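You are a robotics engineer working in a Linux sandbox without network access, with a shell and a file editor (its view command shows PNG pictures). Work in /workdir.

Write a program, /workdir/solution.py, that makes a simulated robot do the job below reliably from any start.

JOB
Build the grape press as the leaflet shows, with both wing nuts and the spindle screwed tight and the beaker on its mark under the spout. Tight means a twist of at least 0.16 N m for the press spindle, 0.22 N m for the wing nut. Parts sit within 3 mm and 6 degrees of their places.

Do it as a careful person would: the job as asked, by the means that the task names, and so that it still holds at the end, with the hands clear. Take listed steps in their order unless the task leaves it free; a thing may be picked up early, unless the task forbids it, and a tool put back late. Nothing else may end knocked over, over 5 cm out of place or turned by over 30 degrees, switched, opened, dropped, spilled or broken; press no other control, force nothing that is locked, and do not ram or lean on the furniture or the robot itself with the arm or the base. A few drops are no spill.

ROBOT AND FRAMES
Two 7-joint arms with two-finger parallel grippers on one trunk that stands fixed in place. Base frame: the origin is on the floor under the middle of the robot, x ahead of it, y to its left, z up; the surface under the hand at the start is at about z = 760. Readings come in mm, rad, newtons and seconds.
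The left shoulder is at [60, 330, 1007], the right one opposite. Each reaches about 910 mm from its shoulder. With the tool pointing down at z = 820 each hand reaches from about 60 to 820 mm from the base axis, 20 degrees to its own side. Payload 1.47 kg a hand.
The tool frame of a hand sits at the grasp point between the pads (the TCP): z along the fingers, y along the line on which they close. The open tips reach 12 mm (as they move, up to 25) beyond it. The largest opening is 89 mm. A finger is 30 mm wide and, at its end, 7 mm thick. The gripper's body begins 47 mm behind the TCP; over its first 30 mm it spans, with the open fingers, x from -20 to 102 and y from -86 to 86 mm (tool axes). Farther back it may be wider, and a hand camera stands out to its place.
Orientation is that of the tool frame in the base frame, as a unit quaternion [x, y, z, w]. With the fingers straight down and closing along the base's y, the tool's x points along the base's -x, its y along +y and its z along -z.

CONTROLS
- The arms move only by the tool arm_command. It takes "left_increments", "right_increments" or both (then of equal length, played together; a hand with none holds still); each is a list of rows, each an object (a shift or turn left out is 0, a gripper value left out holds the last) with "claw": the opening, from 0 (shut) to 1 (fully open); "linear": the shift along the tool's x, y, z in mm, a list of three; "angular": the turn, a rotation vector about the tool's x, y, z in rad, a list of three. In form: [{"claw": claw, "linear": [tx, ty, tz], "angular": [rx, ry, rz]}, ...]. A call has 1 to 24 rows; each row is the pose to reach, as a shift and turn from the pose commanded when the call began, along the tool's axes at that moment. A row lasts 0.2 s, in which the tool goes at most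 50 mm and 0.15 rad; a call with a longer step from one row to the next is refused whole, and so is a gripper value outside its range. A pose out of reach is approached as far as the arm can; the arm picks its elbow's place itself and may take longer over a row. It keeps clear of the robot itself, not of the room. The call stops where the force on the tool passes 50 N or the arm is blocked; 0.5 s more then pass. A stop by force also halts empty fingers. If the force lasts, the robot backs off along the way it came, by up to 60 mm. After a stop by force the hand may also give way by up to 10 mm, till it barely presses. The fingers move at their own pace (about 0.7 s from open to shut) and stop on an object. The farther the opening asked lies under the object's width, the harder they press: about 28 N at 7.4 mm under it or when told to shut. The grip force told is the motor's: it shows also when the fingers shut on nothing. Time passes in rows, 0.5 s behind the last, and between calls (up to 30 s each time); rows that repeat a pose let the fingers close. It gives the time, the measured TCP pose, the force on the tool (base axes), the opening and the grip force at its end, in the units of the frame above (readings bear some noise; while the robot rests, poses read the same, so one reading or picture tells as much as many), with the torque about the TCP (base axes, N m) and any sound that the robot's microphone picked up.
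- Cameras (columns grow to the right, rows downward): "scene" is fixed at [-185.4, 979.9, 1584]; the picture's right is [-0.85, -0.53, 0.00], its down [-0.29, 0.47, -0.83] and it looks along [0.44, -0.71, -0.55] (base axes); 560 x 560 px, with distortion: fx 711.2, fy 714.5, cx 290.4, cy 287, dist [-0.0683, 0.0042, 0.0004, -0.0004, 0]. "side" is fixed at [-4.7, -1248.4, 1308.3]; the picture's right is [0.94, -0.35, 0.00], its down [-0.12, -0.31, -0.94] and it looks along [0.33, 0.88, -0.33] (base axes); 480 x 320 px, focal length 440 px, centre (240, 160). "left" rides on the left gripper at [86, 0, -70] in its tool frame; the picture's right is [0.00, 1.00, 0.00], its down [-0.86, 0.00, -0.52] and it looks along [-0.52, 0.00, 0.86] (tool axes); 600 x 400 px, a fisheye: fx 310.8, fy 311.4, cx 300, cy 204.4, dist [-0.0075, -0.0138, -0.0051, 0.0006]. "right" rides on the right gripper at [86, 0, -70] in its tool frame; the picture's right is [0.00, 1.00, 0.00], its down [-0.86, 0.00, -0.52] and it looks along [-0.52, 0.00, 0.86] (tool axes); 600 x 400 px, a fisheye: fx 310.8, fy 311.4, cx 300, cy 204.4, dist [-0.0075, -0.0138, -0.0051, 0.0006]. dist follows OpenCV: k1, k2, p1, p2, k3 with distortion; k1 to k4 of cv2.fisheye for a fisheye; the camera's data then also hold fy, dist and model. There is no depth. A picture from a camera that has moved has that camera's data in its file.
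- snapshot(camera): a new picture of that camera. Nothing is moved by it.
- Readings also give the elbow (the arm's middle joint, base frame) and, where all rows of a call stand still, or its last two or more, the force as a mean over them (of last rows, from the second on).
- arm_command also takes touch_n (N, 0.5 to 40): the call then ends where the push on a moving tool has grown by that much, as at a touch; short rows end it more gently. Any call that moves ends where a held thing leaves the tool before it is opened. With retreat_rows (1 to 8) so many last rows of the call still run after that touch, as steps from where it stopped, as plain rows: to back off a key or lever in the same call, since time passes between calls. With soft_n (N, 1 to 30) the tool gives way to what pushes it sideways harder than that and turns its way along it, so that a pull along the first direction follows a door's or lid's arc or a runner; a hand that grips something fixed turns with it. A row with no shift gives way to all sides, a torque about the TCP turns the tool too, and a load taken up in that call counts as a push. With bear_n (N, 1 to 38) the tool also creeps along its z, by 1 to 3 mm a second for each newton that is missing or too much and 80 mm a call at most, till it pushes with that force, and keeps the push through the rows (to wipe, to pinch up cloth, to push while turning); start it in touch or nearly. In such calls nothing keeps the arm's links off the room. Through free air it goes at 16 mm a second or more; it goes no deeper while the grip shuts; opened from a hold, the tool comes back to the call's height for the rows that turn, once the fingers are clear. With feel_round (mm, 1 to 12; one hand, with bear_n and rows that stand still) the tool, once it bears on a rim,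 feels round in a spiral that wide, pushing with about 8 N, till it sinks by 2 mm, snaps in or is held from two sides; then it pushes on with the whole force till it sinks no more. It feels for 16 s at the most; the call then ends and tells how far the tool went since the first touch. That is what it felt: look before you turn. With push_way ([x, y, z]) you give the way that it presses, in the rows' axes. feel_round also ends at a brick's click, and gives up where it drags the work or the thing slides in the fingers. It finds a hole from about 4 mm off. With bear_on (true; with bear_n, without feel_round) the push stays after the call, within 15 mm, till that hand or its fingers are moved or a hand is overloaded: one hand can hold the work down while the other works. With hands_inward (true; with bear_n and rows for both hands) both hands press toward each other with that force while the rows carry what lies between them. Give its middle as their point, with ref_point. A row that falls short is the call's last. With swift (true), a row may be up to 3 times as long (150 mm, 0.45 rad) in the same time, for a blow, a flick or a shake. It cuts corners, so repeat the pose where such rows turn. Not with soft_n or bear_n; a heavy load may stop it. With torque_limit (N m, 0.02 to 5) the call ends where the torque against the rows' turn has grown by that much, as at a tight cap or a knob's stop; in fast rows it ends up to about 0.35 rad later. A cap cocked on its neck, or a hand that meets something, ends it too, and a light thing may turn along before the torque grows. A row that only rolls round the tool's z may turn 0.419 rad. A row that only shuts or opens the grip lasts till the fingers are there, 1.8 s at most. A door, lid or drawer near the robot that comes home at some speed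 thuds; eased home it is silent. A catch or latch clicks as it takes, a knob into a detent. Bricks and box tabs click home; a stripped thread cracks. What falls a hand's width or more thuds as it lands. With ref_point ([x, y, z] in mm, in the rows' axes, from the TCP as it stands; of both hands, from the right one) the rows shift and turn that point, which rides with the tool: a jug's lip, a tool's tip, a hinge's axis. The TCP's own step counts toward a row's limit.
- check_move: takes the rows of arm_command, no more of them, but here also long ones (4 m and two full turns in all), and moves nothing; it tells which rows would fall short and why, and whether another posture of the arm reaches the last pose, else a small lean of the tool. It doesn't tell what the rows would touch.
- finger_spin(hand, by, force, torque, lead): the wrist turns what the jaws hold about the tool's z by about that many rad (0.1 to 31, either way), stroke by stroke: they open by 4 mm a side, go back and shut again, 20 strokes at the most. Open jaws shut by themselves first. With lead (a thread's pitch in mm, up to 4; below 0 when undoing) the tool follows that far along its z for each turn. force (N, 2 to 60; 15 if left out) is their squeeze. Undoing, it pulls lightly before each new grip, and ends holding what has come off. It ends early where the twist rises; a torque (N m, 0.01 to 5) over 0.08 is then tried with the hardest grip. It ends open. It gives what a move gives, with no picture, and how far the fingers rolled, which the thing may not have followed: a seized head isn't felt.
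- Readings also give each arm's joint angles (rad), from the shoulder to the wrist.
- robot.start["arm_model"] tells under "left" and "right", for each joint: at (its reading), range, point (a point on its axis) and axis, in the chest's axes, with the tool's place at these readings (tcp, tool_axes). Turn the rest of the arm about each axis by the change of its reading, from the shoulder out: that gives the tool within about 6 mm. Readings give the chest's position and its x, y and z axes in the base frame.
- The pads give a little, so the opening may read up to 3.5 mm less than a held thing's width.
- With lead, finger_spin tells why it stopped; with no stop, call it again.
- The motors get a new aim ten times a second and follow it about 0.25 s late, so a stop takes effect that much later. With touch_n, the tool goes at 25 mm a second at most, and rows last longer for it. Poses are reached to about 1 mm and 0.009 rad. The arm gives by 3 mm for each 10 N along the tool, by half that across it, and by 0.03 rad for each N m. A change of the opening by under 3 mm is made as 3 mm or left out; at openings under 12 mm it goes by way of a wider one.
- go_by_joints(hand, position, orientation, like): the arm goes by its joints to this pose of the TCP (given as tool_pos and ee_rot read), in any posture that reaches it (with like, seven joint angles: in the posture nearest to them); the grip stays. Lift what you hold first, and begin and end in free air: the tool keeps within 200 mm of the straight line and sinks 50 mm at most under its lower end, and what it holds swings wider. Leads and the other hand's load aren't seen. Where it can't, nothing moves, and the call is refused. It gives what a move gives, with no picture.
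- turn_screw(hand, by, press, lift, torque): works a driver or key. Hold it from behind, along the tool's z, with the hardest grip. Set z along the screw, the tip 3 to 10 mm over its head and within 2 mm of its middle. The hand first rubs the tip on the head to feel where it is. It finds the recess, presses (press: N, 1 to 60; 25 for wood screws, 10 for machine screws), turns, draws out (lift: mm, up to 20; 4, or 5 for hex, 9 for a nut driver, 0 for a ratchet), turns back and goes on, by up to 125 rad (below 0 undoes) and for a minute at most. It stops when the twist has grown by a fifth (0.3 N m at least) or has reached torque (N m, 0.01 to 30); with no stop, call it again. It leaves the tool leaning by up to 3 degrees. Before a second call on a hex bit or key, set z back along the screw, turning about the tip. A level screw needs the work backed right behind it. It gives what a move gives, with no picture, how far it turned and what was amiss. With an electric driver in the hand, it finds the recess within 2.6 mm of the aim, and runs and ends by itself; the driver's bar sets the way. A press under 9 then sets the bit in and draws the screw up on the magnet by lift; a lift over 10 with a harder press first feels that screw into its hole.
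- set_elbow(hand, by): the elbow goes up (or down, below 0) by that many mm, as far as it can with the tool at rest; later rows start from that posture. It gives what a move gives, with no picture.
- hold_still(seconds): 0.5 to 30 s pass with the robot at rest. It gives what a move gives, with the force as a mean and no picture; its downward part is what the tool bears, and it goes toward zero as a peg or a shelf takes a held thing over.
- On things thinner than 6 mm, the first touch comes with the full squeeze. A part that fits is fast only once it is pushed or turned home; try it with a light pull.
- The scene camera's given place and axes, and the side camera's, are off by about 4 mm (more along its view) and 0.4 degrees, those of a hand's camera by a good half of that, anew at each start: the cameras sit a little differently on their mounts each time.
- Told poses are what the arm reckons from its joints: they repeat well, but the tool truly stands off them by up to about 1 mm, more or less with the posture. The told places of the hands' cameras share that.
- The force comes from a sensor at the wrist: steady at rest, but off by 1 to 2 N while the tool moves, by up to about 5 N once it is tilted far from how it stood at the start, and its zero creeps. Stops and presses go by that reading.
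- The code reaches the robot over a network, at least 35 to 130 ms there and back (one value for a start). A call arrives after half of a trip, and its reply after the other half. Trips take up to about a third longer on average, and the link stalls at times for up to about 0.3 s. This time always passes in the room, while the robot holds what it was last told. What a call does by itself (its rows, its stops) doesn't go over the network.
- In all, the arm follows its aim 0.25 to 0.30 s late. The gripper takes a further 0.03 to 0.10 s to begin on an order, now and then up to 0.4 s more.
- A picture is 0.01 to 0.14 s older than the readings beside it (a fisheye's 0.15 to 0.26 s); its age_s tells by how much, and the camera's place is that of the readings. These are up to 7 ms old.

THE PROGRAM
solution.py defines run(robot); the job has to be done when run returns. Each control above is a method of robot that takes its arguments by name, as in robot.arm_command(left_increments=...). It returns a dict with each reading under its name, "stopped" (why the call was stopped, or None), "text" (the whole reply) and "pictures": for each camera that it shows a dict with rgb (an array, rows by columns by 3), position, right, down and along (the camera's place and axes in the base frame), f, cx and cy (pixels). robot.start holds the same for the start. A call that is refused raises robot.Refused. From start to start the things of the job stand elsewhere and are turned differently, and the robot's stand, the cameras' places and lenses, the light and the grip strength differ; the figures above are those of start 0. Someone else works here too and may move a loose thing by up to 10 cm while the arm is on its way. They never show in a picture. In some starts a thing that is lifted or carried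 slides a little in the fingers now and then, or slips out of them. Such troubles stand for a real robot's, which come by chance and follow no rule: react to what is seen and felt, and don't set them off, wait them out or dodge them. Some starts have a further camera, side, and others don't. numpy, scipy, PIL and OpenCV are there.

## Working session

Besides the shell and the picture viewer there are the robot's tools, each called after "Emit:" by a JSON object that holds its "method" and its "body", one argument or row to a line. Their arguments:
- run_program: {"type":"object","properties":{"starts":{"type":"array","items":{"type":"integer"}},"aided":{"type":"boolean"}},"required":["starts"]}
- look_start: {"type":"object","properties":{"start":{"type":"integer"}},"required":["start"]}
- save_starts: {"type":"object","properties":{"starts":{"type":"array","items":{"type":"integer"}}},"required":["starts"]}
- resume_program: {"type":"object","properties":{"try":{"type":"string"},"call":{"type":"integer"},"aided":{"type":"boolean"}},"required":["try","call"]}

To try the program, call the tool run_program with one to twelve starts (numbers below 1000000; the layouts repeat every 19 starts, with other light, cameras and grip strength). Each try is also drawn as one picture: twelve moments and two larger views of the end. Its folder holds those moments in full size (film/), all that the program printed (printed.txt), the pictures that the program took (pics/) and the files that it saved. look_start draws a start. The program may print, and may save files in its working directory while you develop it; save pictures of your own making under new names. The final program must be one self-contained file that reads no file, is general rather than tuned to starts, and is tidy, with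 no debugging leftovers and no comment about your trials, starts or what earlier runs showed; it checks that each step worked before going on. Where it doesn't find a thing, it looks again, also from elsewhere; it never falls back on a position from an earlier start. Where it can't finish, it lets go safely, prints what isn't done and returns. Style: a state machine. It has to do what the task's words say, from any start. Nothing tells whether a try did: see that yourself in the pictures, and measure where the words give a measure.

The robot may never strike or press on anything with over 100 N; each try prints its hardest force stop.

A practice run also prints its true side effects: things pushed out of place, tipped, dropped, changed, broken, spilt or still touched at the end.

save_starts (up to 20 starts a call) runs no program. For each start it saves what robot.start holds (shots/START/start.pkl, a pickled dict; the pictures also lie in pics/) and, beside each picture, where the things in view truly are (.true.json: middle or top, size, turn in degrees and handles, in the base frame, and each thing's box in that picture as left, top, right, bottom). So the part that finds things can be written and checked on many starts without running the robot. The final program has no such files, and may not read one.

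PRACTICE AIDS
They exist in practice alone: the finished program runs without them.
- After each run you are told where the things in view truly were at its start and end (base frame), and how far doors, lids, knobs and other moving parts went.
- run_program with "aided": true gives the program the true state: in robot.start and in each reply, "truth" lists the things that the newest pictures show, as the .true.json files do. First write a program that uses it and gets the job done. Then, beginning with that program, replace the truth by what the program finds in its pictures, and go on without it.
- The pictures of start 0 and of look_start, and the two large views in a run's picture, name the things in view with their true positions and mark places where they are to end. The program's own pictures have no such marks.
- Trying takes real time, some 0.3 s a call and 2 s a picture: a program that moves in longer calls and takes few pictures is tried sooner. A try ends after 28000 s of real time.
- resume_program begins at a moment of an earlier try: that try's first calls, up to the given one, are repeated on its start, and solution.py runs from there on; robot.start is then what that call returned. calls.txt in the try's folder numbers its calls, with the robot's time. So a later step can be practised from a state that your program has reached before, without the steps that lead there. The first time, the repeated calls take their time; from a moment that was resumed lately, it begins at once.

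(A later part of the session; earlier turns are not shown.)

```bash
cd /workdir; cat src/i_pilot.py src/d_reach.py; cat dev/dbg.py
```

```text
# ---------------------------------------------------------------- through free air

CRUISE = TABLE + 110
LOW = BOARD + 45
BERTH = 12.0


def eye_pose(point, distance, heading, slant):
    """The tool pose whose camera faces a point from the side of a heading, slant off the vertical."""
    T = downward((0, 0, 0), heading, slant - math.asin(-MOUNT[0, 2]))
    eye = T @ MOUNT
    return shifted(T, point - distance * eye[:3, 2] - eye[:3, 3])


class Pilot:
    """Takes one arm at a time through free air, while the other is parked."""

    def __init__(self, arms, scene):
        self.arms, self.scene, self.active = arms, scene, list(arms)
        self.phase = 0.0

    @staticmethod
    def ascent(arm, T, q, balls):
        """Tool poses and postures over a pose, from cruising height up."""
        stops, least = [], max(0, CRUISE - placed(balls, T)[:, 2].min())
        for rise in least + np.arange(0, 260, 50):
            high = shifted(T, rise * EZ)
            q = arm.chain.solve(high, q, stiff=40)
            if q is None or (rise > least and arm.chain.strain(q) > 1.1):
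                break
            stops.append((high, q))
        return stops

    @staticmethod
    def clear(arm, start, end, balls, room):
        """Whether an arm can swing from one posture to another."""
        for q in np.linspace(start, end, 3 + int(np.abs(end - start) @ (16, 16, 12, 14, 8, 8, 4)))[1:-1]:
            hand = placed(balls, arm.chain.pose(q))
            if hand[:, 2].min() < CRUISE - 25 or room.clearance(hand, BERTH) < BERTH:
                return False
            if not arm.chain.clear(q, balls, room, BERTH):
                return False
        return True

    def route(self, arm, T, q, balls, room):
        """The tool poses and postures between which an arm swings on its way to a pose."""
        ups, downs = self.ascent(arm, arm.aim, arm.q, balls) or [(arm.aim, arm.q)], self.ascent(arm, T, q, balls)
        for i, j in sorted(itertools.product(range(len(ups)), range(len(downs))), key=sum):
            if self.clear(arm, ups[i][1], downs[j][1], balls, room):
                return [ups[i], downs[j]]
        for (_, start), (_, end) in zip(ups[-1:], downs[-1:]):
            for shoulder, elbow in ((-0.4, 1.9), (-0.1, 1.2), (-0.7, 1.6)):
                via = (start + end) / 2
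                via[[1, 3]] = shoulder, elbow
                if self.clear(arm, start, via, balls, room) and self.clear(arm, via, end, balls, room):
                    return [ups[-1], (arm.chain.pose(via), via), downs[-1]]
        raise Trouble('there is no free way for the arm')

    @staticmethod
    def skim(poses, balls, room):
        """Some tool poses, each just so high that the load passes over the things, with even slopes between."""
        heights = []
        for T in poses:
            hand = placed(balls, T)
            rises = LOW - hand[:, 2].min() + np.arange(0, 330, 15)
            free = (rise for rise in rises if room.clearance(hand + (0, 0, rise, 0), FREE) >= FREE)
            heights.append(T[2, 3] + next(free, rises[-1]))
        steps = np.arange(len(poses))
        heights = (heights - 50 * np.maximum(0, np.abs(steps - steps[:, None]) - 1)).max(1)
        return [shifted(T, EZ * (height - T[2, 3])) for T, height in zip(poses, heights)]

    def low_way(self, arm, T, q, balls, room):
        """Tool poses that carry a part low to a pose, round the front of the press rather than over it; or None."""
        count = 3 + int(max(math.dist(arm.aim[:2, 3], T[:2, 3]) / 28, np.abs(q - arm.q).max() / 0.1))
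        turns = [arm.aim, *map(arm.chain.pose, np.linspace(arm.q, q, count)[1:-1]), T]
        line, tray = np.linspace(arm.aim[:3, 3], T[:3, 3], count), self.scene.one(MAT).T
        aside = np.maximum(0, apply(inv(tray), line)[:, 0] + 125) * np.sin(np.linspace(0, math.pi, count)) ** 0.6
        ways = []
        for bulge in (0, 0.5, 1):
            poses = [pose(at, turned[:3, :3]) for at, turned in zip(line - np.outer(bulge * aside, tray[:3, 0]), turns)]
            way = [arm.aim, *self.skim(poses, balls, room), T]
            points = np.array([step[:3, 3] for step in way])
            ways.append((np.linalg.norm(np.diff(points, axis=0), axis=1) @ (points[1:, 2] - BOARD), way[1:]))
        for _, way in sorted(ways, key=lambda pair: pair[0]):
            path = arm.chain.follow(way, arm.q)
            if path and np.abs(path[-1] - q).max() < 0.7 and all(arm.chain.clear(q, balls, room, BERTH) for q in path):
                if all(room.clearance(placed(balls, step), BERTH) >= BERTH for step in way):
                    return way
        return None

    def travel(self, arm, T, q, gap=None, held=None, hold=None):
        """Goes to a tool pose in free air; gap is the opening wanted there."""
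        self.park(next(other for other in self.arms if other is not arm))
        self.active = [arm]
        self.fly(arm, T, q, gap, held, hold)

    def fly(self, arm, T, q, gap=None, held=None, hold=None):
        balls, room = load_balls(arm.gap, held and held.kind, hold), self.scene.room(held)
        if held and (way := self.low_way(arm, T, q, balls, room)):
            arrived = arm.glide(*way, pace=36) and (np.abs(arm.q - q).max() < 0.25 or arm.swing(q, T))
        else:
            arrived = self.take_route(arm, self.route(arm, T, q, balls, room), T, gap)
        if not arrived or apart(arm.T, T)[0] > 8:
            raise Trouble(f'the {arm.name} arm was stopped on its way')

    @staticmethod
    def take_route(arm, route, T, gap):
        """Rises to a route, swings along it and sinks to a pose. Tells whether nothing stopped the arm."""
        (first, start), *stops = route
        moving = apart(first, arm.aim)[0] < 1 or arm.glide(first)
        for stop, end in stops:
            pieces = 1 + int(np.abs(end - start)[:6].max() / 1.3)
            for k in range(1, pieces + 1):
                moving = moving and arm.swing(start + (end - start) * k / pieces, stop if k == pieces else None)
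            start = end
        if apart(T, stops[-1][0])[0] > 1 or (gap and abs(gap - arm.gap) > 2):
            moving = moving and arm.glide(T, gap=gap)
        return moving

    def park(self, arm):
        if arm in self.active:
            self.fly(arm, arm.chain.pose(arm.chain.parking), arm.chain.parking)
            self.active.remove(arm)

    def outlooks(self, arm, point, distance, slants):
        """For each slant, a pose and posture from which an arm's camera sees a point; as unlike as may be."""
        room, balls = self.scene.room(), load_balls(OPEN)
        blockers = [body for body in self.scene.bodies() if body.distance(point) > 15]
        chosen, bearings, headings = [], [], list(self.phase + np.arange(12) * math.pi / 6)
        for slant in slants:
            options = []
            for heading in headings:
                T = eye_pose(point, distance, heading, slant)
                eye, hand = (T @ MOUNT)[:3, 3], placed(balls, T)
                if room.clearance(hand, FREE) < FREE or any(body.hides(point[None], eye)[0] for body in blockers):
                    continue
                for q in arm.chain.postures(T)[:1]:
                    if arm.chain.clear(q, balls, room, FREE):
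                        novelty = min([abs(wrap(heading - other)) for other in bearings], default=2)
                        effort = arm.chain.strain(q) ** 2 + 0.1 * abs(q[4]) + 0.02 * abs(q[6] - arm.q[6])
                        options.append((effort - min(novelty, 2), heading, T, q))
            if options:
                _, heading, T, q = min(options, key=lambda option: option[0])
                headings.remove(heading), bearings.append(heading), chosen.append((T, q))
        return sorted(chosen, key=lambda outlook: outlook[1][6], reverse=bool(arm.q[6] > 0))

    def look_at(self, point, distance, slants, arm=None):
        """Pictures of a point from several sides, never twice from the same places."""
        self.phase += 0.2
        best = []
        for each in [arm] if arm else sorted(self.arms, key=lambda each: each not in self.active):
            for far in (distance, distance + 60, distance + 130):
                if len(best) < len(slants) and len(outlooks := self.outlooks(each, point, far, slants)) > len(best):
                    arm, best = each, outlooks
        views = []
        for T, q in best:
            with contextlib.suppress(Trouble):
                self.travel(arm, T, q, OPEN)
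                views.append(arm.look())
        return views


# ---------------------------------------------------------------- reach and room

def downward(position, heading, pitch=0.0):
    """A tool pose with the camera on the side of a heading; pitch tips the fingers away from that side."""
    return flat(*position, heading) @ turn(EX * math.pi) @ turn(-EY * pitch)


class Chain:
    """The joints of one arm."""

    def __init__(self, model, chest):
        self.at = np.array(model['at'], float)
        self.low, self.high = np.array(model['range'], float).T
        self.points, self.axes = apply(chest, model['point']), unit(np.array(model['axis']) @ chest[:3, :3].T)
        self.tool = chest @ frame(model['tcp'], model['tool_axes'][2], model['tool_axes'][0])
        self.shoulder = self.points[0]
        self.twists = np.zeros((7, 4, 4))
        self.twists[:, :3, :3] = np.cross(np.eye(3), self.axes[:, None])
        self.twists[:, :3, 3] = np.cross(self.points, self.axes)
        self.squares = self.twists @ self.twists
        side = np.sign(self.shoulder[1])
        self.parking = self.postures(downward(self.shoulder + (140, 310 * side, 130), 1.15 * side))[0]
        parked = np.vstack([self.joints(self.links(self.parking))[[0, 3, 4]], self.pose(self.parking)[:3, 3]])
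        mirrored = parked * (1, -1, 1)
        self.other_arm = Room(Solid(np.vstack([end + 120 * np.array(directions(45)) for end in ends]))
                              for ends in zip(mirrored, mirrored[1:]))

    def roll(self, q):
        """How far the last joint has rolled the hand the way that tightens a thread."""
        return q[6] * np.sign(self.axes[6] @ self.tool[:3, 2])

    def links(self, q):
        change = (q - self.at)[:, None, None]
        out = np.eye(4) + np.sin(change) * self.twists + (1 - np.cos(change)) * self.squares
        for i in range(1, 7):
            out[i] = out[i - 1] @ out[i]
        return out

    def joints(self, links):
        return np.einsum('nij,nj->ni', links[:, :3, :3], self.points) + links[:, :3, 3]

    def pose(self, q):
        return self.links(q)[6] @ self.tool

    def jacobian(self, links):
        axes = np.einsum('nij,nj->ni', links[:, :3, :3], self.axes)
        return np.hstack([cross(axes, (links[6] @ self.tool)[:3, 3] - self.joints(links)) / 300, axes]).T

    def solve(self, T, q, stiff=1.0, rounds=24):
        """The joint angles nearest to q for a tool pose; stiff holds the upper arm's roll back."""
        ease = np.array([1, 1, 1 / stiff, 1, 1, 1, 1])
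        for _ in range(rounds):
            links = self.links(q)
            now = links[6] @ self.tool
            error = np.concatenate([(T[:3, 3] - now[:3, 3]) / 300, rotvec(T @ inv(now))])
            if np.abs(error).max() < 1e-3:
                return q
            J = self.jacobian(links)
            change = ease * (J.T @ np.linalg.solve((J * ease) @ J.T + 1e-3 * np.eye(6), error))
            q = q + change * min(1, 0.5 / np.abs(change).max())
        return None

    def strain(self, q):
        """0 for an easy posture, over 1 for one too near a joint's end, a stretched arm or a straight wrist."""
        room = np.minimum(q - self.low, self.high - q).min()
        agility = np.linalg.svd(self.jacobian(self.links(q)), compute_uv=False)[-1]
        return max(0, (0.45 - room) / 0.35, (0.24 - agility) / 0.15)

    def postures(self, T):
        """The elbow-up postures that reach a tool pose, the easiest first."""
        wrist = T[:3, 3] - 247 * T[:3, 2] - self.shoulder
        if np.linalg.norm(wrist) > 730:
            return []
        found = []
        for roll, bend in ((0, 1.3), (1.2, 0.9), (-1.2, 0.9), (0, -0.7)):
            q = np.array([math.atan2(wrist[1], wrist[0]) * self.axes[0, 2], 0, 0, 1.4, roll, bend, 0])
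            q = self.solve(T, q, stiff=40)
            if q is not None:
                q[[0, 2, 4, 6]] = wrap(q[[0, 2, 4, 6]])
                if self.strain(q) < 1 and abs(q[2]) < 0.8 and abs(q[4]) < 2.4:
                    found.append(q)
                    if q[5] > 0.6 and abs(q[4]) < 1.2:
                        break
        return sorted(found, key=lambda q: self.strain(q) + 0.3 * abs(q[4]))

    def follow(self, poses, q):
        """The postures along a row of tool poses, or None if the arm can't follow them at ease."""
        path = []
        for T in poses:
            after = self.solve(T, q, rounds=15)
            if after is None or self.strain(after) > 1:
                return None
            path.append(q := after)
        return path

    def balls(self, q):
        """Balls (centre, radius) round the forearm and the wrist."""
        _, _, _, elbow, wrist, _, flange = self.joints(links := self.links(q))
        side = links[5, :3, :3] @ self.axes[5]
        runs = ((elbow, wrist, 72, 6), (wrist - 25 * side, wrist + 25 * side, 58, 2),
                (wrist, flange - 90 * links[6, :3, :3] @ self.tool[:3, 2], 55, 3))
        return np.vstack([np.column_stack([np.linspace(a, b, n), np.full(n, r)]) for a, b, r, n in runs])

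    def clear(self, q, hand, room, berth):
        """Whether the arm keeps a berth from a room, and together with its hand from the other, parked arm."""
        balls = self.balls(q)
        return (room.clearance(balls, berth) >= berth
                and self.other_arm.clearance(np.vstack([balls, placed(hand, self.pose(q))]), berth) >= berth)


@functools.cache
def hand_balls(gap, fine):
    """The gripper and its camera in the tool's frame, in groups of balls; the fingers come first."""
    tip, fingers, knuckles = finger_tip(gap), [], []
    for s in (-1, 1):
        side = [(0, 0), (7, 0), (13.5, -26), (13.5, -44), (0, -44)]
        finger = Solid([(x, s * (gap / 2 + y), tip + z) for x in (-15, 15) for y, z in side])
        fingers.append(skin(finger, 3.5 if fine else 14))
        side = [(0, tip - 42), (17, tip - 42), (44, -47), (52, -90), (-10, -90)]
        knuckles.append(Solid([(x, s * (gap / 2 + y), z) for x in (-19, 19) for y, z in side]))
    body = [Solid([(x * w, y, z) for x in (-1, 1) for y in (-53, 53) for w, z in ((18, -50), (35, -110), (35, -160))]),
            block(-58, -32, -25, 25, -122, -82), block(74, 112, -14, 14, -102, -66),
            block(37, 88, -14, 14, -130, -90), drum(46, -260, -160, n=8)]
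    if not fine:
        return [np.vstack(fingers + [skin(s, 22, 6) for s in knuckles + body])]
    return fingers + [skin(s, 7, 3) for s in knuckles] + [skin(s, 9, 5) for s in body]


def placed(balls, T):
    return np.column_stack([apply(T, balls[:, :3]), balls[:, 3]])


class Room:
    """Solids to keep clear of."""

    def __init__(self, solids):
        self.solids = list(solids)
        self.low = np.array([s.corners.min(0) for s in self.solids])
        self.high = np.array([s.corners.max(0) for s in self.solids])

    def clearance(self, balls, enough):
        """The least distance of some balls from the solids, exact up to enough."""
        points, reach = balls[:, :3], balls[:, 3:] + enough
        near = ((self.low < (points + reach).max(0)) & (self.high > (points - reach).min(0))).all(1)
        for k in np.nonzero(near)[0]:
            close = ((points + reach > self.low[k]) & (points - reach < self.high[k])).all(1)
            if close.any():
                enough = min(enough, (self.solids[k].distance(points[close]) - balls[close, 3]).min())
        return enough

    def ground(self, xy, ceiling=np.inf):
        """The height of the uppermost solid, under a ceiling, at each of some places."""
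        height = np.full(len(xy), TABLE)
        for solid in self.solids:
            up = solid.planes[solid.planes[:, 2] > 0.1]
            top = (-(xy @ up[:, :2].T + up[:, 3]) / up[:, 2]).min(1)
            over = (solid.distance(np.column_stack([xy, top])) < 0.1) & (top < ceiling)
            height = np.where(over, np.maximum(height, top), height)
        return height

    def hand_clearance(self, T, gap, least):
        """The hand's distance from the solids, up to 6 mm. It stops measuring once that is under least."""
        clearance = 6.0
        for balls in hand_balls(round(gap), True):
            if clearance >= least:
                clearance = self.clearance(placed(balls, T), clearance)
        return clearance


# ---- DEBUG
import pickle, time, os, glob
np.set_printoptions(suppress=True,precision=2,linewidth=200,legacy='1.25')
TRUTH=[None]; SAMPLES=[]; COLLECT=False; LOG=[]; TRACE=[]; FITS=[]; CALLS=[0]; NOW=[0.0]; CK={}
import builtins
OUT=open('log.txt','w',buffering=1); NOTES=[]
def print(*a,**k):
    builtins.print(*a,file=OUT,**k)
    if str(a[0])[:1].isalpha(): NOTES.append(f'{CALLS[0]}:{a[0]}')
def show(T): return np.r_[T[:3,3],np.degrees([yaw_of(T),tilt_of(T)])].round(1)
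def diff(A,B): return np.r_[A[:3,3]-B[:3,3],np.degrees(rotvec(A@inv(B)))].round(1)
_vinit=View.__init__
def _vi(self,picture,camera,tool,gap):
    _vinit(self,picture,camera,tool,gap); self.n=len(LOG)
    LOG.append(dict(picture=dict(picture,rgb=cv2.imencode('.png',np.asarray(picture['rgb']))[1]),tool=tool,gap=gap,camera=camera,call=CALLS[0],truth=TRUTH[0]))
View.__init__=_vi
def note(tag,fit,T0,name=''):
    FITS.append((tag,name,[v.n for v in fit.views],T0,fit.T))
    print(f'    {tag} {name} v{[v.n for v in fit.views]} m{fit.match:.2f} e{fit.evidence:.0f} d{diff(fit.T,T0)}')
def wrapm(cls,name,f):
    old=getattr(cls,name); setattr(cls,name,lambda self,*a,**k:f(old,self,*a,**k))
def _refit(old,self,thing,*a,**k):
    f=old(self,thing,*a,**k)
    if len(f.views)==1: note('refit',f,thing.T,thing.kind.name)
    return f
wrapm(Scene,'refit',_refit)
def _rec(old,self,kind,views,poses,*a,**k):
    f=old(self,kind,views,poses,*a,**k); note('rec',f,min(poses,key=lambda T:np.dot(apart(T,f.T),(1,20))),kind.name); return f
wrapm(Scene,'recognise',_rec)
def _fp(old,self,views,T,*a,**k):
    f=old(self,views,T,*a,**k); note('press',f,T,'press base')
    if k.get('camera'): print('    mount',diff(k['camera'].mount,MOUNT),show(f.T))
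    return f
wrapm(Scene,'fit_press',_fp)
def _sc(old,self,kind,views,*a):
    t=time.process_time(); f=old(self,kind,views,*a)
    if f: FITS.append(('closely',kind.name,[v.n for v in views],f.T,f.T))
    print(f'    closely {kind.name} v{[v.n for v in views]} {time.process_time()-t:.1f}s',f and (round(f.match,2),round(f.evidence),apply(f.T,kind.middle).round(1),f.T[:3,2].round(2))); return f
wrapm(Scene,'search_closely',_sc)
def _rv(old,self,views):
    b={t:t.T for t in self.things}; g=old(self,views)
    for t in g: print('    gone',t.kind.name,t.centre.round(0))
    for t in b:
        if t.kind.level and t.T is not b[t]: print('    tray moved',diff(t.T,b[t]))
    return g
wrapm(Scene,'review',_rv)
def _search(old,self,kind,views,*a,**k):
    t=time.process_time(); r=old(self,kind,views,*a,**k)
    for x in r: FITS.append(('search',kind.name,[v.n for v in views],x.T,x.T))
    print(f'    search {kind.name} v{[v.n for v in views]} {k} {time.process_time()-t:.1f}s',[(x.centre.round(1),x.T[:3,2].round(2),round(math.degrees(yaw_of(x.T)))) for x in r]); return r
wrapm(Scene,'search',_search)
_fih=fit_in_hand
def fit_in_hand(kind,hold,view):
    f=_fih(kind,hold,view); FITS.append(('hand',kind.name,[view.n],view.tool@hold,f.T))
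    H=inv(view.tool)@f.T; print(f'    hand {kind.name} v{view.n} m{f.match:.2f} d{diff(H,hold)}'); return f
def _take(old,self,reply,*a):
    r=old(self,reply,*a); NOW[0]=reply['time']
    extra=[l[:150] for l in reply['text'].split('\n') if l and not l.startswith(('left_','right_','chest','time')) and 'allow a turn' not in l and 'as much as was asked' not in l and 'amount asked' not in l]
    if extra and CALLS[0]: print('    !',CALLS[0],extra)
    return r
wrapm(Arm,'take',_take)
def _feel(old,self,target,*a):
    r=old(self,target,*a); print(f'    feel {"free" if r else "touch"} {diff(self.T,target)[:3]} F{self.force}'); return r
wrapm(Arm,'feel',_feel)
def _play(old,self,poses,gap=None,**k):
    r=old(self,poses,gap,**k)
    if 'torque_limit' in k: print(f'    stroke {r} z{self.T[2,3]:.1f} roll {self.roll:.2f} F{self.force} M{self.moment[2]:.2f} gap{self.gap}')
    elif len(poses)==3 and poses[0] is poses[1]: print(f'{self.moment[2]:.2f}',end=' ')
    elif gap==0: print(f'    shut {self.gap} F{self.force}')
    return r
wrapm(Arm,'play',_play)
class Counted:
    def __init__(s,robot): s.r=robot; s.Refused=robot.Refused; s.start=robot.start
    def __getattr__(s,n):
        if n.startswith('__') or n=='r': raise AttributeError(n)
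        f=getattr(s.r,n)
        def g(**k):
            CALLS[0]+=1
            try: r=f(**k)
            except s.Refused as e:
                print('    refused',CALLS[0],n,str(e)[:80]); TRACE.append((CALLS[0],n,k,None)); raise
            if n=='snapshot': TRUTH[0]=r.get('truth')
            TRACE.append((CALLS[0],n,{a:(b[-1],len(b)) if a.endswith('increments') else b for a,b in k.items()},{a:b for a,b in r.items() if a not in('pictures','truth','text')})); return r
        return g
KINDS={k.name:k for k in (PRESS,LEAFLET,RACK,MAT,STAVE,YOKE,PLUNGER,SPINDLE,RING,HOOP,BEAKER,NUT)}
def freeze(job,state):
    th=job.scene.things
    return dict(state=state,things=[(t.kind.name,t.T,t.seat) for t in th],thing=th.index(job.thing) if job.thing in th else None,
                todo=len(job.todo),arm=job.arm.name,near=job.near,opening=job.opening,goal=job.goal,phase=job.pilot.phase,active=[a.name for a in job.pilot.active],
                arms={a.name:(a.camera.mount.copy(),a.aim) for a in job.arms},start={k:job.robot.start[k] for k in ('arm_model','chest position','chest axes')})
def thaw(job,d):
    job.scene.things[:]=[Thing(KINDS[n],T) for n,T,_ in d['things']]
    for t,(_,_,seat) in zip(job.scene.things,d['things']): t.seat=seat
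    job.thing=None if d['thing'] is None else job.scene.things[d['thing']]
    job.todo=STEPS[len(STEPS)-d['todo']:]; by={a.name:a for a in job.arms}
    job.arm=by[d['arm']]; job.near,job.opening,job.goal,job.pilot.phase=d['near'],d['opening'],d['goal'],d['phase']; job.pilot.active=[by[n] for n in d['active']]
    for n,(m,aim) in d['arms'].items(): by[n].camera=Camera(STEADY); by[n].camera.mount=m; by[n].aim=aim
STATES='shove survey_anew find_press_again find_press survey_mat survey_rack next_step find plan approach grasp transport align seat release check seated take_head screw tighten screw_on check_home recover give_up finish'.split()
def trace(name):
    old=getattr(Job,name)
    def f(self):
        if name=='next_step' and STOP is not None and len(STEPS)-len(self.todo)>=STOP: return None
        if name in('survey_mat','survey_rack','next_step','find','plan','take_head','check'): CK[CALLS[0]]=freeze(self,name)
        print(f'[{CALLS[0]} t{NOW[0]:.0f} r{time.time()-T0:.0f}] {name}',f'=== {len(STEPS)-len(self.todo)} {self.step.kind.name}' if name=='next_step' else '')
        r=old(self)
        if name=='plan' and r==self.approach:
            c=self.carry; print('    %s w%.0f c%.2f/%.2f %.0f>%.0f'%(c.arm.name,c.grip.width,c.cost,c.grip.cost,np.degrees(lean(c.thing.T@c.grip.T)),np.degrees(lean(c.goal@c.grip.T))),'final' if c.place.final else 'PERCH',c.thing.centre.round(0))
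        if name=='check' and self.thing: print('    off',diff(inv(self.press)@self.thing.T,self.step.nearest(inv(self.press)@self.thing.T)))
        return r
    f.__name__=name; setattr(Job,name,f)
for _n in STATES:
    if hasattr(Job,_n): trace(_n)
def judge(robot,job):
    tr={}
    for cam in ('scene','right','left'):
        for t in robot.snapshot(camera=cam).get('truth',[]): tr[t['name'],tuple(t['centre'])]=t
    tr=list(tr.values()); b=[t for t in tr if t['name']=='grape press base'][0]
    a=math.radians(b['yaw']+90); a=a+np.clip(yaw_of(job.press)-a,-.0087,.0087)
    c=[np.array(b['centre'][:2])+30*np.array([math.cos(a),math.sin(a)])]
    st=[t['centre'][:2] for t in tr if 'stave' in t['name']]
    if len(st)==10 and math.dist(np.mean(st,0),c[0])<2: c+=[np.mean(st,0)]*2
    P=flat(*np.mean(c,0),0,a); out=[]; worst=0
    for t in tr:
        p=apply(inv(P),t['centre']); n=t['name'].split()[-1]
        if n=='stave': worst=max(worst,min(math.dist(p,apply(s.seat,(0,0,38))) for s in STEPS[:10]))
        elif n!='base':
            g=dict(hoop=(0,0,842),ring=(0,0,887.5),plunger=(0,0,872),yoke=(0,0,941),beaker=(-118,0,790)).get(n)
            if g: d=p-g; out.append('%s %.1f,%.1f,%.1f'%(n,*d)+(' %.0fd'%wrap(t['yaw']-b['yaw'],180) if n in('hoop','ring') else ''))
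    print(f'TRUE staves({len(st)}) {worst:.1f}; '+'; '.join(sorted(out)))
DROP=None; DROPPED=set(); RNG=[None]
def _tr(old,self):
    n=len(STEPS)-len(self.todo); rng=RNG[0]
    if DROP and n not in DROPPED:
        DROPPED.add(n)
        if rng.random()<DROP.get(self.step.kind.name,0):
            arm,c=self.arm,self.carry; u=rng.random()
            (first,start),*stops=self.pilot.route(arm,c.lower[-1],c.q_place,load_balls(arm.gap,self.thing.kind,self.hold),self.scene.room(self.thing))
            if u<0.35: arm.glide(between(arm.aim,first,0.3+0.7*rng.random()))
            elif u<0.85 and np.abs(stops[0][1]-start)[:6].max()<1.5: arm.glide(first); arm.swing(start+(stops[0][1]-start)*rng.random())
            else: old(self)
            print('DROP',self.step.kind.name,'u%.2f'%u,apply(inv(self.press),arm.T[:3,3]).round(0)); arm.jaws(arm.gap+6); arm.jaws(0)
            if not self.grips(): raise Trouble('injected')
    return old(self)
def _gu(old,self):
    if not DROP or len(self.todo)<2 or self.step.kind is YOKE: return old(self)
    print('SKIPPED',self.step.kind.name)
    with contextlib.suppress(Trouble): self.free_hand()
    if self.thing in self.scene.things: self.thing.seat=inv(self.press)@self.thing.T
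    return self.step_done
def named(name,f):
    old=getattr(Job,name)
    def g(self): return f(old,self)
    g.__name__=name; setattr(Job,name,g)
LYING=[]
def _rc(old,self):
    if not COLLECT: return old(self)
    kind=self.step.kind; self.setbacks=0
    with contextlib.suppress(Trouble): self.free_hand()
    self.hold=None
    if self.thing in self.scene.things: self.scene.things.remove(self.thing)
    self.robot.snapshot(camera='scene'); tr=list(TRUTH[0]); A=self.pilot.look_at(self.near,200+kind.radius,CLOSE_UP); B=[]; aim=None
    for v in A: tr+=LOG[v.n]['truth']
    new=[t for t in tr if t['name'].split()[-1]==kind.name.split()[-1] and all(math.dist(t['centre'],c)>14 for c in LYING+[x.centre for x in self.scene.things if x.kind is kind])]
    if new and new[0]['centre'][2]>700:
        LYING.append(new[0]['centre']); aim=np.array([*(new[0]['centre'][:2]+RNG[0].uniform(-70,70,2)),BOARD]); B=self.pilot.look_at(aim,200+kind.radius,CLOSE_UP)
    print('SAMPLE',kind.name,new and new[0]['centre'],self.near.round(0))
    SAMPLES.append(dict(kind=kind.name,near=self.near,A=[v.n for v in A],aim=aim,B=[v.n for v in B],true=new and new[0],ck=freeze(self,'find')))
    return self.step_done
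named('recover',_rc); named('transport',_tr); named('give_up',_gu)
RESUME=None; STOP=None; T0=time.time()
def run(robot):
    robot=Counted(robot); state=None
    if RESUME:
        d=pickle.load(open(f'/workdir/runs/{RESUME[0]}/log.pkl','rb'))['ck'][RESUME[1]]; CALLS[0]=RESUME[1]
        robot.start={**robot.start,**d['start']}
        if 'left_tool_pos' not in robot.start: robot.start={**robot.r.hold_still(seconds=0.5),**d['start']}; CALLS[0]+=1
    job=Job(robot); RNG[0]=np.random.default_rng(int(np.asarray(robot.r.start['pictures']['scene']['rgb']).sum()) if 'scene' in robot.r.start.get('pictures',{}) else 1)
    if RESUME: thaw(job,d); state=getattr(job,d['state'])
    try:
        job.run(state)
        if 'truth' in robot.start: judge(robot,job)
    finally:
        pickle.dump(dict(views=[dict(v,camera=None,mount=v['camera'].mount,cam=id(v['camera'])) for v in LOG],fits=FITS,ck=CK,trace=TRACE,samples=SAMPLES),open('log.pkl','wb'))
        print(f'END calls {CALLS[0]} t{NOW[0]:.0f} real {time.time()-T0:.0f} cpu {time.process_time():.0f} left {len(job.todo)}'); builtins.print(' | '.join([n[:40] for n in NOTES[:-3] if 'SKIP' in n]+NOTES[-3:]))
```

```bash
cd /workdir; cat runs/030_start127/printed.txt; ls runs/030_start127; python3 dev/cs.py 030_start127 58:106:1 7; cat dev/cs.py; cat mk.sh; cat dev/pl.py
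```

```text
stave, transport: the right arm was stopped on its way
stave, seat: it does not go in
stave, approach: it is not where it was
stave, approach: it is not where it was
stave, approach: it is not where it was
stave, grasp: it has left the fingers
stave, find: it is nowhere to be seen
stave, approach: it is not where it was
stave, find: it is nowhere to be seen
stave, grasp: it is caught on something
Not done: stave, lower hoop, top ring, plunger, yoke, wing nut, wing nut, spindle, beaker
calls.txt
film
film.png
pics
printed.txt
solution.py
# cs.py RUN first last step [cols] : contact sheet of a run's hand pictures
import sys,glob,cv2,json,numpy as np,os
run=glob.glob(f'/workdir/runs/{sys.argv[1]}*')[0]; fs=sorted(glob.glob(run+'/pics/*.png'),key=lambda f:int(os.path.basename(f).split('_')[0]))
fs=[f for f in fs if not os.path.basename(f).startswith('000')]
if len(sys.argv)==2: print(len(fs),' '.join(os.path.basename(f)[:-4] for f in fs)); sys.exit()
idx=[int(x) for x in sys.argv[2].split(',')] if ',' in sys.argv[2] else range(*map(int,sys.argv[2].split(':')))
cols=int(sys.argv[3]) if len(sys.argv)>3 else 5; w=1800//cols; ims=[]
for i in idx:
    if i>=len(fs): break
    im=cv2.imread(fs[i]); im=(255*(im/255.)**0.75).astype(np.uint8); im=cv2.resize(im,(w,w*2//3),interpolation=cv2.INTER_AREA if w<600 else cv2.INTER_CUBIC)
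    cv2.putText(im,f'{i} {os.path.basename(fs[i])[:-4]}',(4,16),0,0.55,(255,255,255),2); ims.append(im)
while len(ims)%cols: ims.append(ims[0]*0)
cv2.imwrite('/workdir/pics/a.png',np.vstack([np.hstack(ims[i:i+cols]) for i in range(0,len(ims),cols)]))
#!/bin/bash
# ./mk.sh            -> final program;  ./mk.sh d ["extra python"] -> with debug layer
cd /workdir
if [ -n "$1" ]; then cat src/*.py dev/dbg.py > solution.py; echo "$2" >> solution.py; else cat src/*.py > solution.py; fi
python3 -c "import ast;ast.parse(open('solution.py').read())"; python3 -m pyflakes solution.py 2>/dev/null | head; wc -l solution.py
exec(open('/workdir/dev/t.py').read())
class FA:
    def __init__(s,st,name):
        s.name=name; chest=pose(st['chest position'],np.array(st['chest axes']).T); s.chain=Chain(st['arm_model'][name],chest)
KINDS={k.name:k for k in (PRESS,LEAFLET,RACK,MAT,STAVE,YOKE,PLUNGER,SPINDLE,RING,HOOP,BEAKER,NUT)}
def scene(s):
    st=pickle.load(open(f'/workdir/shots/{s%19}/start.pkl','rb')); arms=[FA(st,'right'),FA(st,'left')]
    sc=Scene([a.chain.shoulder for a in arms]); sc.things=[Thing(KINDS[n],T) for n,T in pickle.load(open(f'/tmp/scene{s}.pkl','rb'))]
    return arms,sc,sc.one(PRESS).T
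def upto(sc,P,kind):
    for step in STEPS:
        if step.kind is kind: return step
        th=sc.one(step.kind)
        if th: th.move(P@step.seat); th.seat=step.seat
def why(arms,sc,th,place,n=25):
    pl=Planner(arms,sc,th); seen={}
    for base,pinch,k,goal in pl.options(place):
        key=(PINCHES[th.kind].index(pinch),k); r=seen.setdefault(key,dict(low=round(np.degrees(lean(th.T@pinch.T@Pinch.TURNS[k]))),high=round(np.degrees(lean(goal@pinch.T@Pinch.TURNS[k]))),best=-99,pick=0,own=0,goal=0,ikp=set(),ikg=set(),ways=0,post=0))
        for g in pinch.grips(k):
            gap=g.width+SLACK; c=pl.clearance(pl.room,th.T@g.T,gap); r['best']=round(max(r['best'],c),1)
            if c<1: continue
            r['pick']+=1
            if pl.clearance(pl.own,g.T,gap)<1: continue
            r['own']+=1
            if pl.clearance(pl.room,goal@g.T,gap)<1: continue
            r['goal']+=1
            r['ikp']|={a.name[0] for a in arms if pl.postures(a,th.T@g.T)}; r['ikg']|={a.name[0] for a in arms if pl.postures(a,goal@g.T)}
            if r['ways']<3:
                h=pl.ways(g,th.T,np.zeros(3)); t=pl.ways(g,goal,place.aside); r['w']=(bool(h),bool(t)); r['ways']+=bool(h and t)
                if h and t: r['p']=[(bool(pl.posture(a,*h)),bool(pl.posture(a,*t[::-1]))) for a in arms]
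            break
    for k,r in list(seen.items())[:n]: print(k,r)
def checkpoint(run,call):
    D=pickle.load(open(f'/workdir/runs/{run}/log.pkl','rb')); d=D['ck'][call]; st=d['start']; arms=[FA(st,'right'),FA(st,'left')]
    sc=Scene([a.chain.shoulder for a in arms]); sc.things=[Thing(KINDS[n],T) for n,T,_ in d['things']]
    for t,(_,_,seat) in zip(sc.things,d['things']): t.seat=seat
    return arms,sc,(None if d['thing'] is None else sc.things[d['thing']]),STEPS[len(STEPS)-d['todo']]
def tell(c): return c and '%s w%.0f c%.2f/%.2f %.0f>%.0f %s tip z %.1f'%(c.arm.name,c.grip.width,c.cost,c.grip.cost,np.degrees(lean(c.thing.T@c.grip.T)),np.degrees(lean(c.goal@c.grip.T)),'final' if c.place.final else 'PERCH',apply(c.thing.T@c.grip.T,EZ*finger_tip(c.grip.width))[2])
```

View /workdir/pics/a.png

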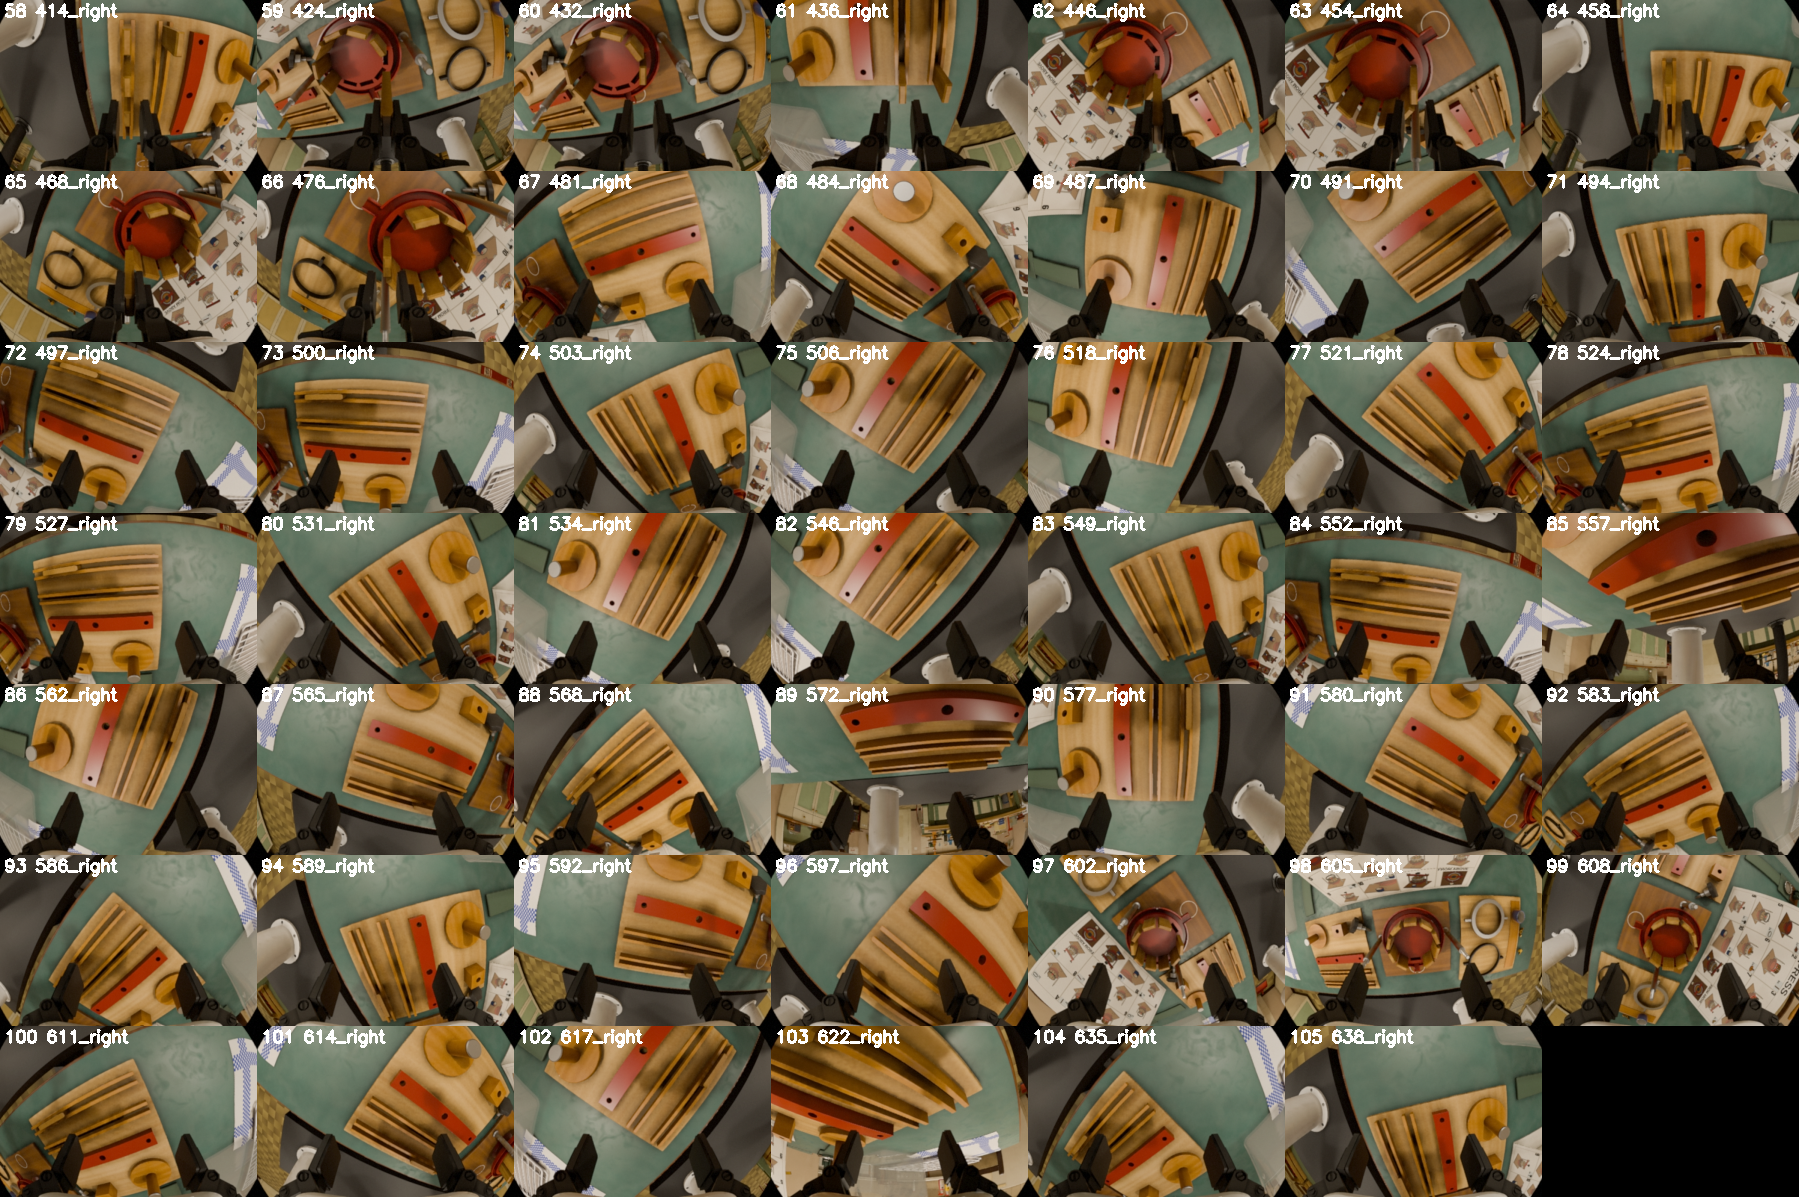

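```bash
cd /workdir; python3 dev/cs.py 030_start127 73,79,84,85,89,90 3; cp pics/a.png pics/b.png; python3 dev/cs.py 030_start127 14:58:1 7
```

```text
(no output)
```

View /workdir/pics/b.png

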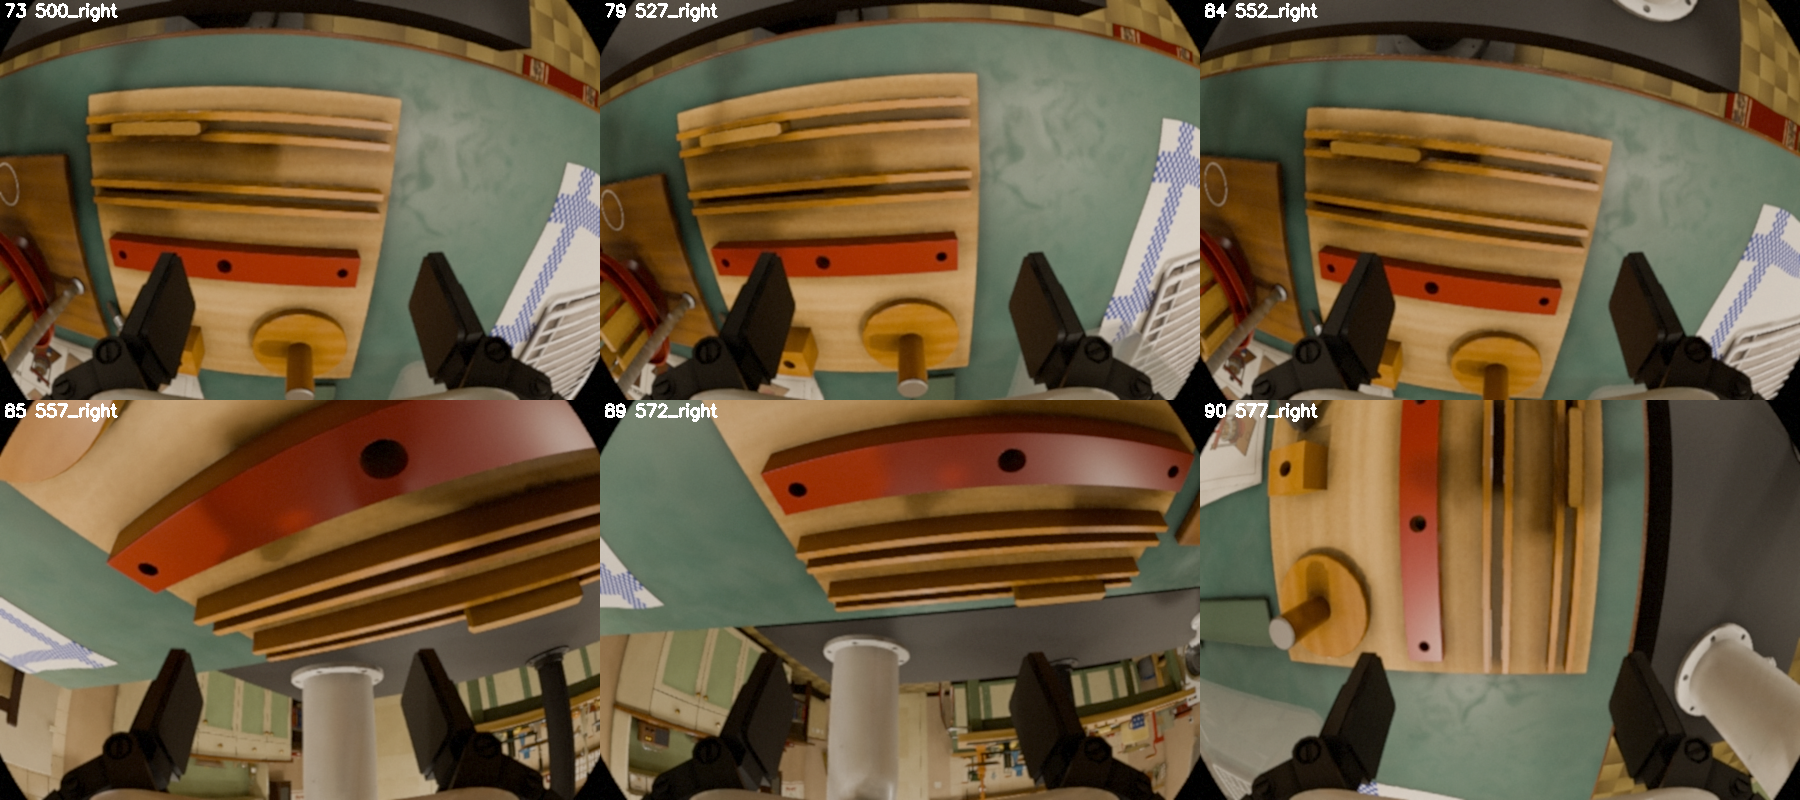

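View /workdir/pics/a.png

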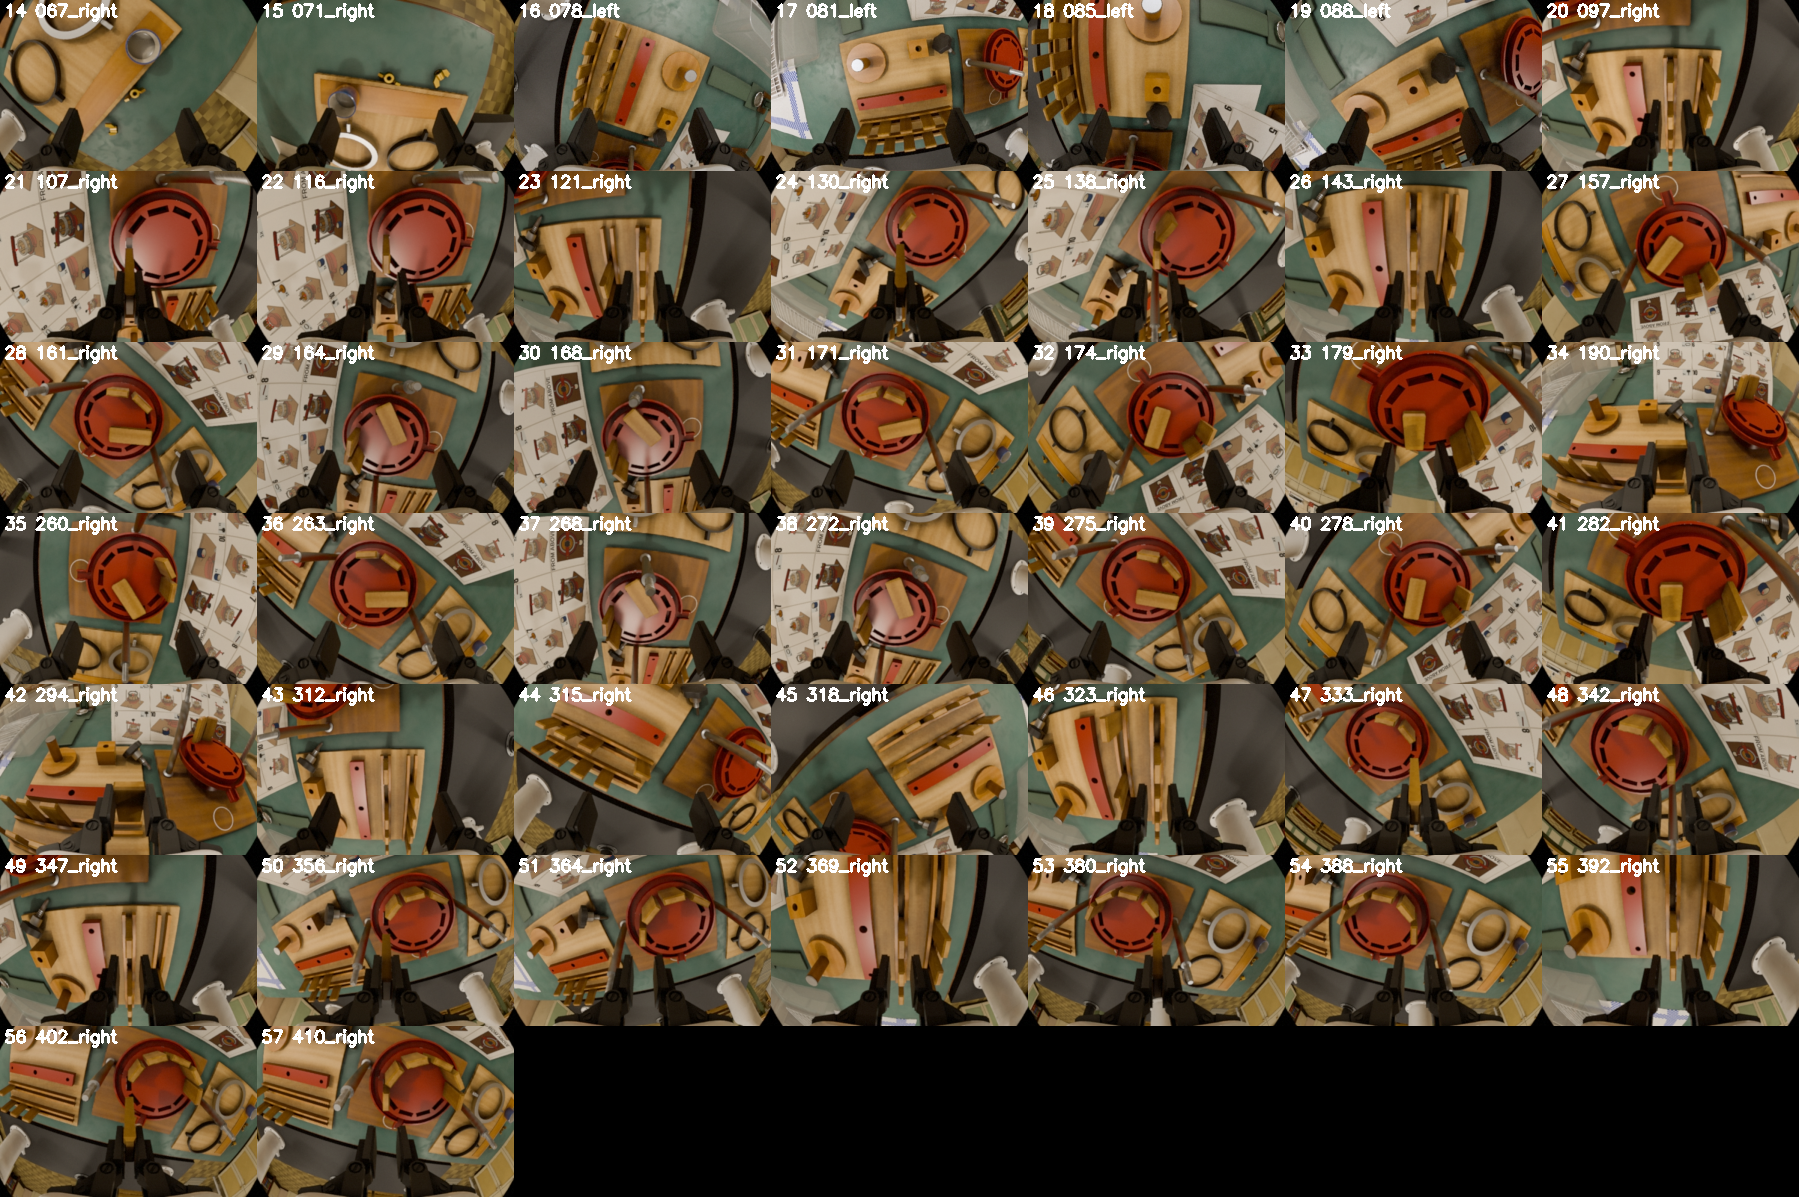

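```bash
cd /workdir; python3 dev/cs.py 030_start127 17,20,34,42,43,44,45,46,49 3; sed -n '140,200p' runs/030_start127/calls.txt | cut -c1-200 | head -70
```

```text
140 248.8 s snapshot
141 252.1 s go_by_joints
142 253.2 s hold_still
143 253.3 s snapshot
144 256.6 s go_by_joints
145 257.7 s hold_still
146 257.7 s snapshot
147 267.4 s go_by_joints
148 268.7 s arm_command
149 269.7 s hold_still
150 269.8 s snapshot
151 271.6 s arm_command
152 274.0 s arm_command
153 275.4 s arm_command
154 276.4 s arm_command
155 278.0 s arm_command
156 283.5 s arm_command
157 288.1 s arm_command
158 289.3 s go_by_joints
159 290.4 s hold_still
160 290.5 s snapshot
161 291.4 s arm_command
162 293.0 s arm_command
163 293.8 s arm_command
164 295.3 s arm_command
165 296.6 s arm_command
166 297.5 s arm_command
167 298.3 s arm_command
168 299.1 s arm_command
169 300.8 s arm_command
170 302.1 s arm_command
171 303.1 s arm_command
172 303.9 s arm_command
173 304.7 s arm_command
174 306.2 s arm_command
175 307.5 s arm_command
176 308.4 s arm_command
177 309.2 s arm_command
178 310.0 s arm_command
179 311.5 s arm_command
180 313.0 s arm_command
181 313.9 s arm_command
182 314.7 s arm_command
183 315.6 s arm_command
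184 317.0 s arm_command
185 318.3 s arm_command
186 319.2 s arm_command
187 320.0 s arm_command
188 320.8 s arm_command
189 322.0 s arm_command
190 323.1 s arm_command
191 323.9 s arm_command
192 324.8 s arm_command
193 325.7 s arm_command
194 326.9 s arm_command
195 328.1 s arm_command
196 328.9 s arm_command
197 329.7 s arm_command
198 330.5 s arm_command
199 331.8 s arm_command
200 332.8 s arm_command
```

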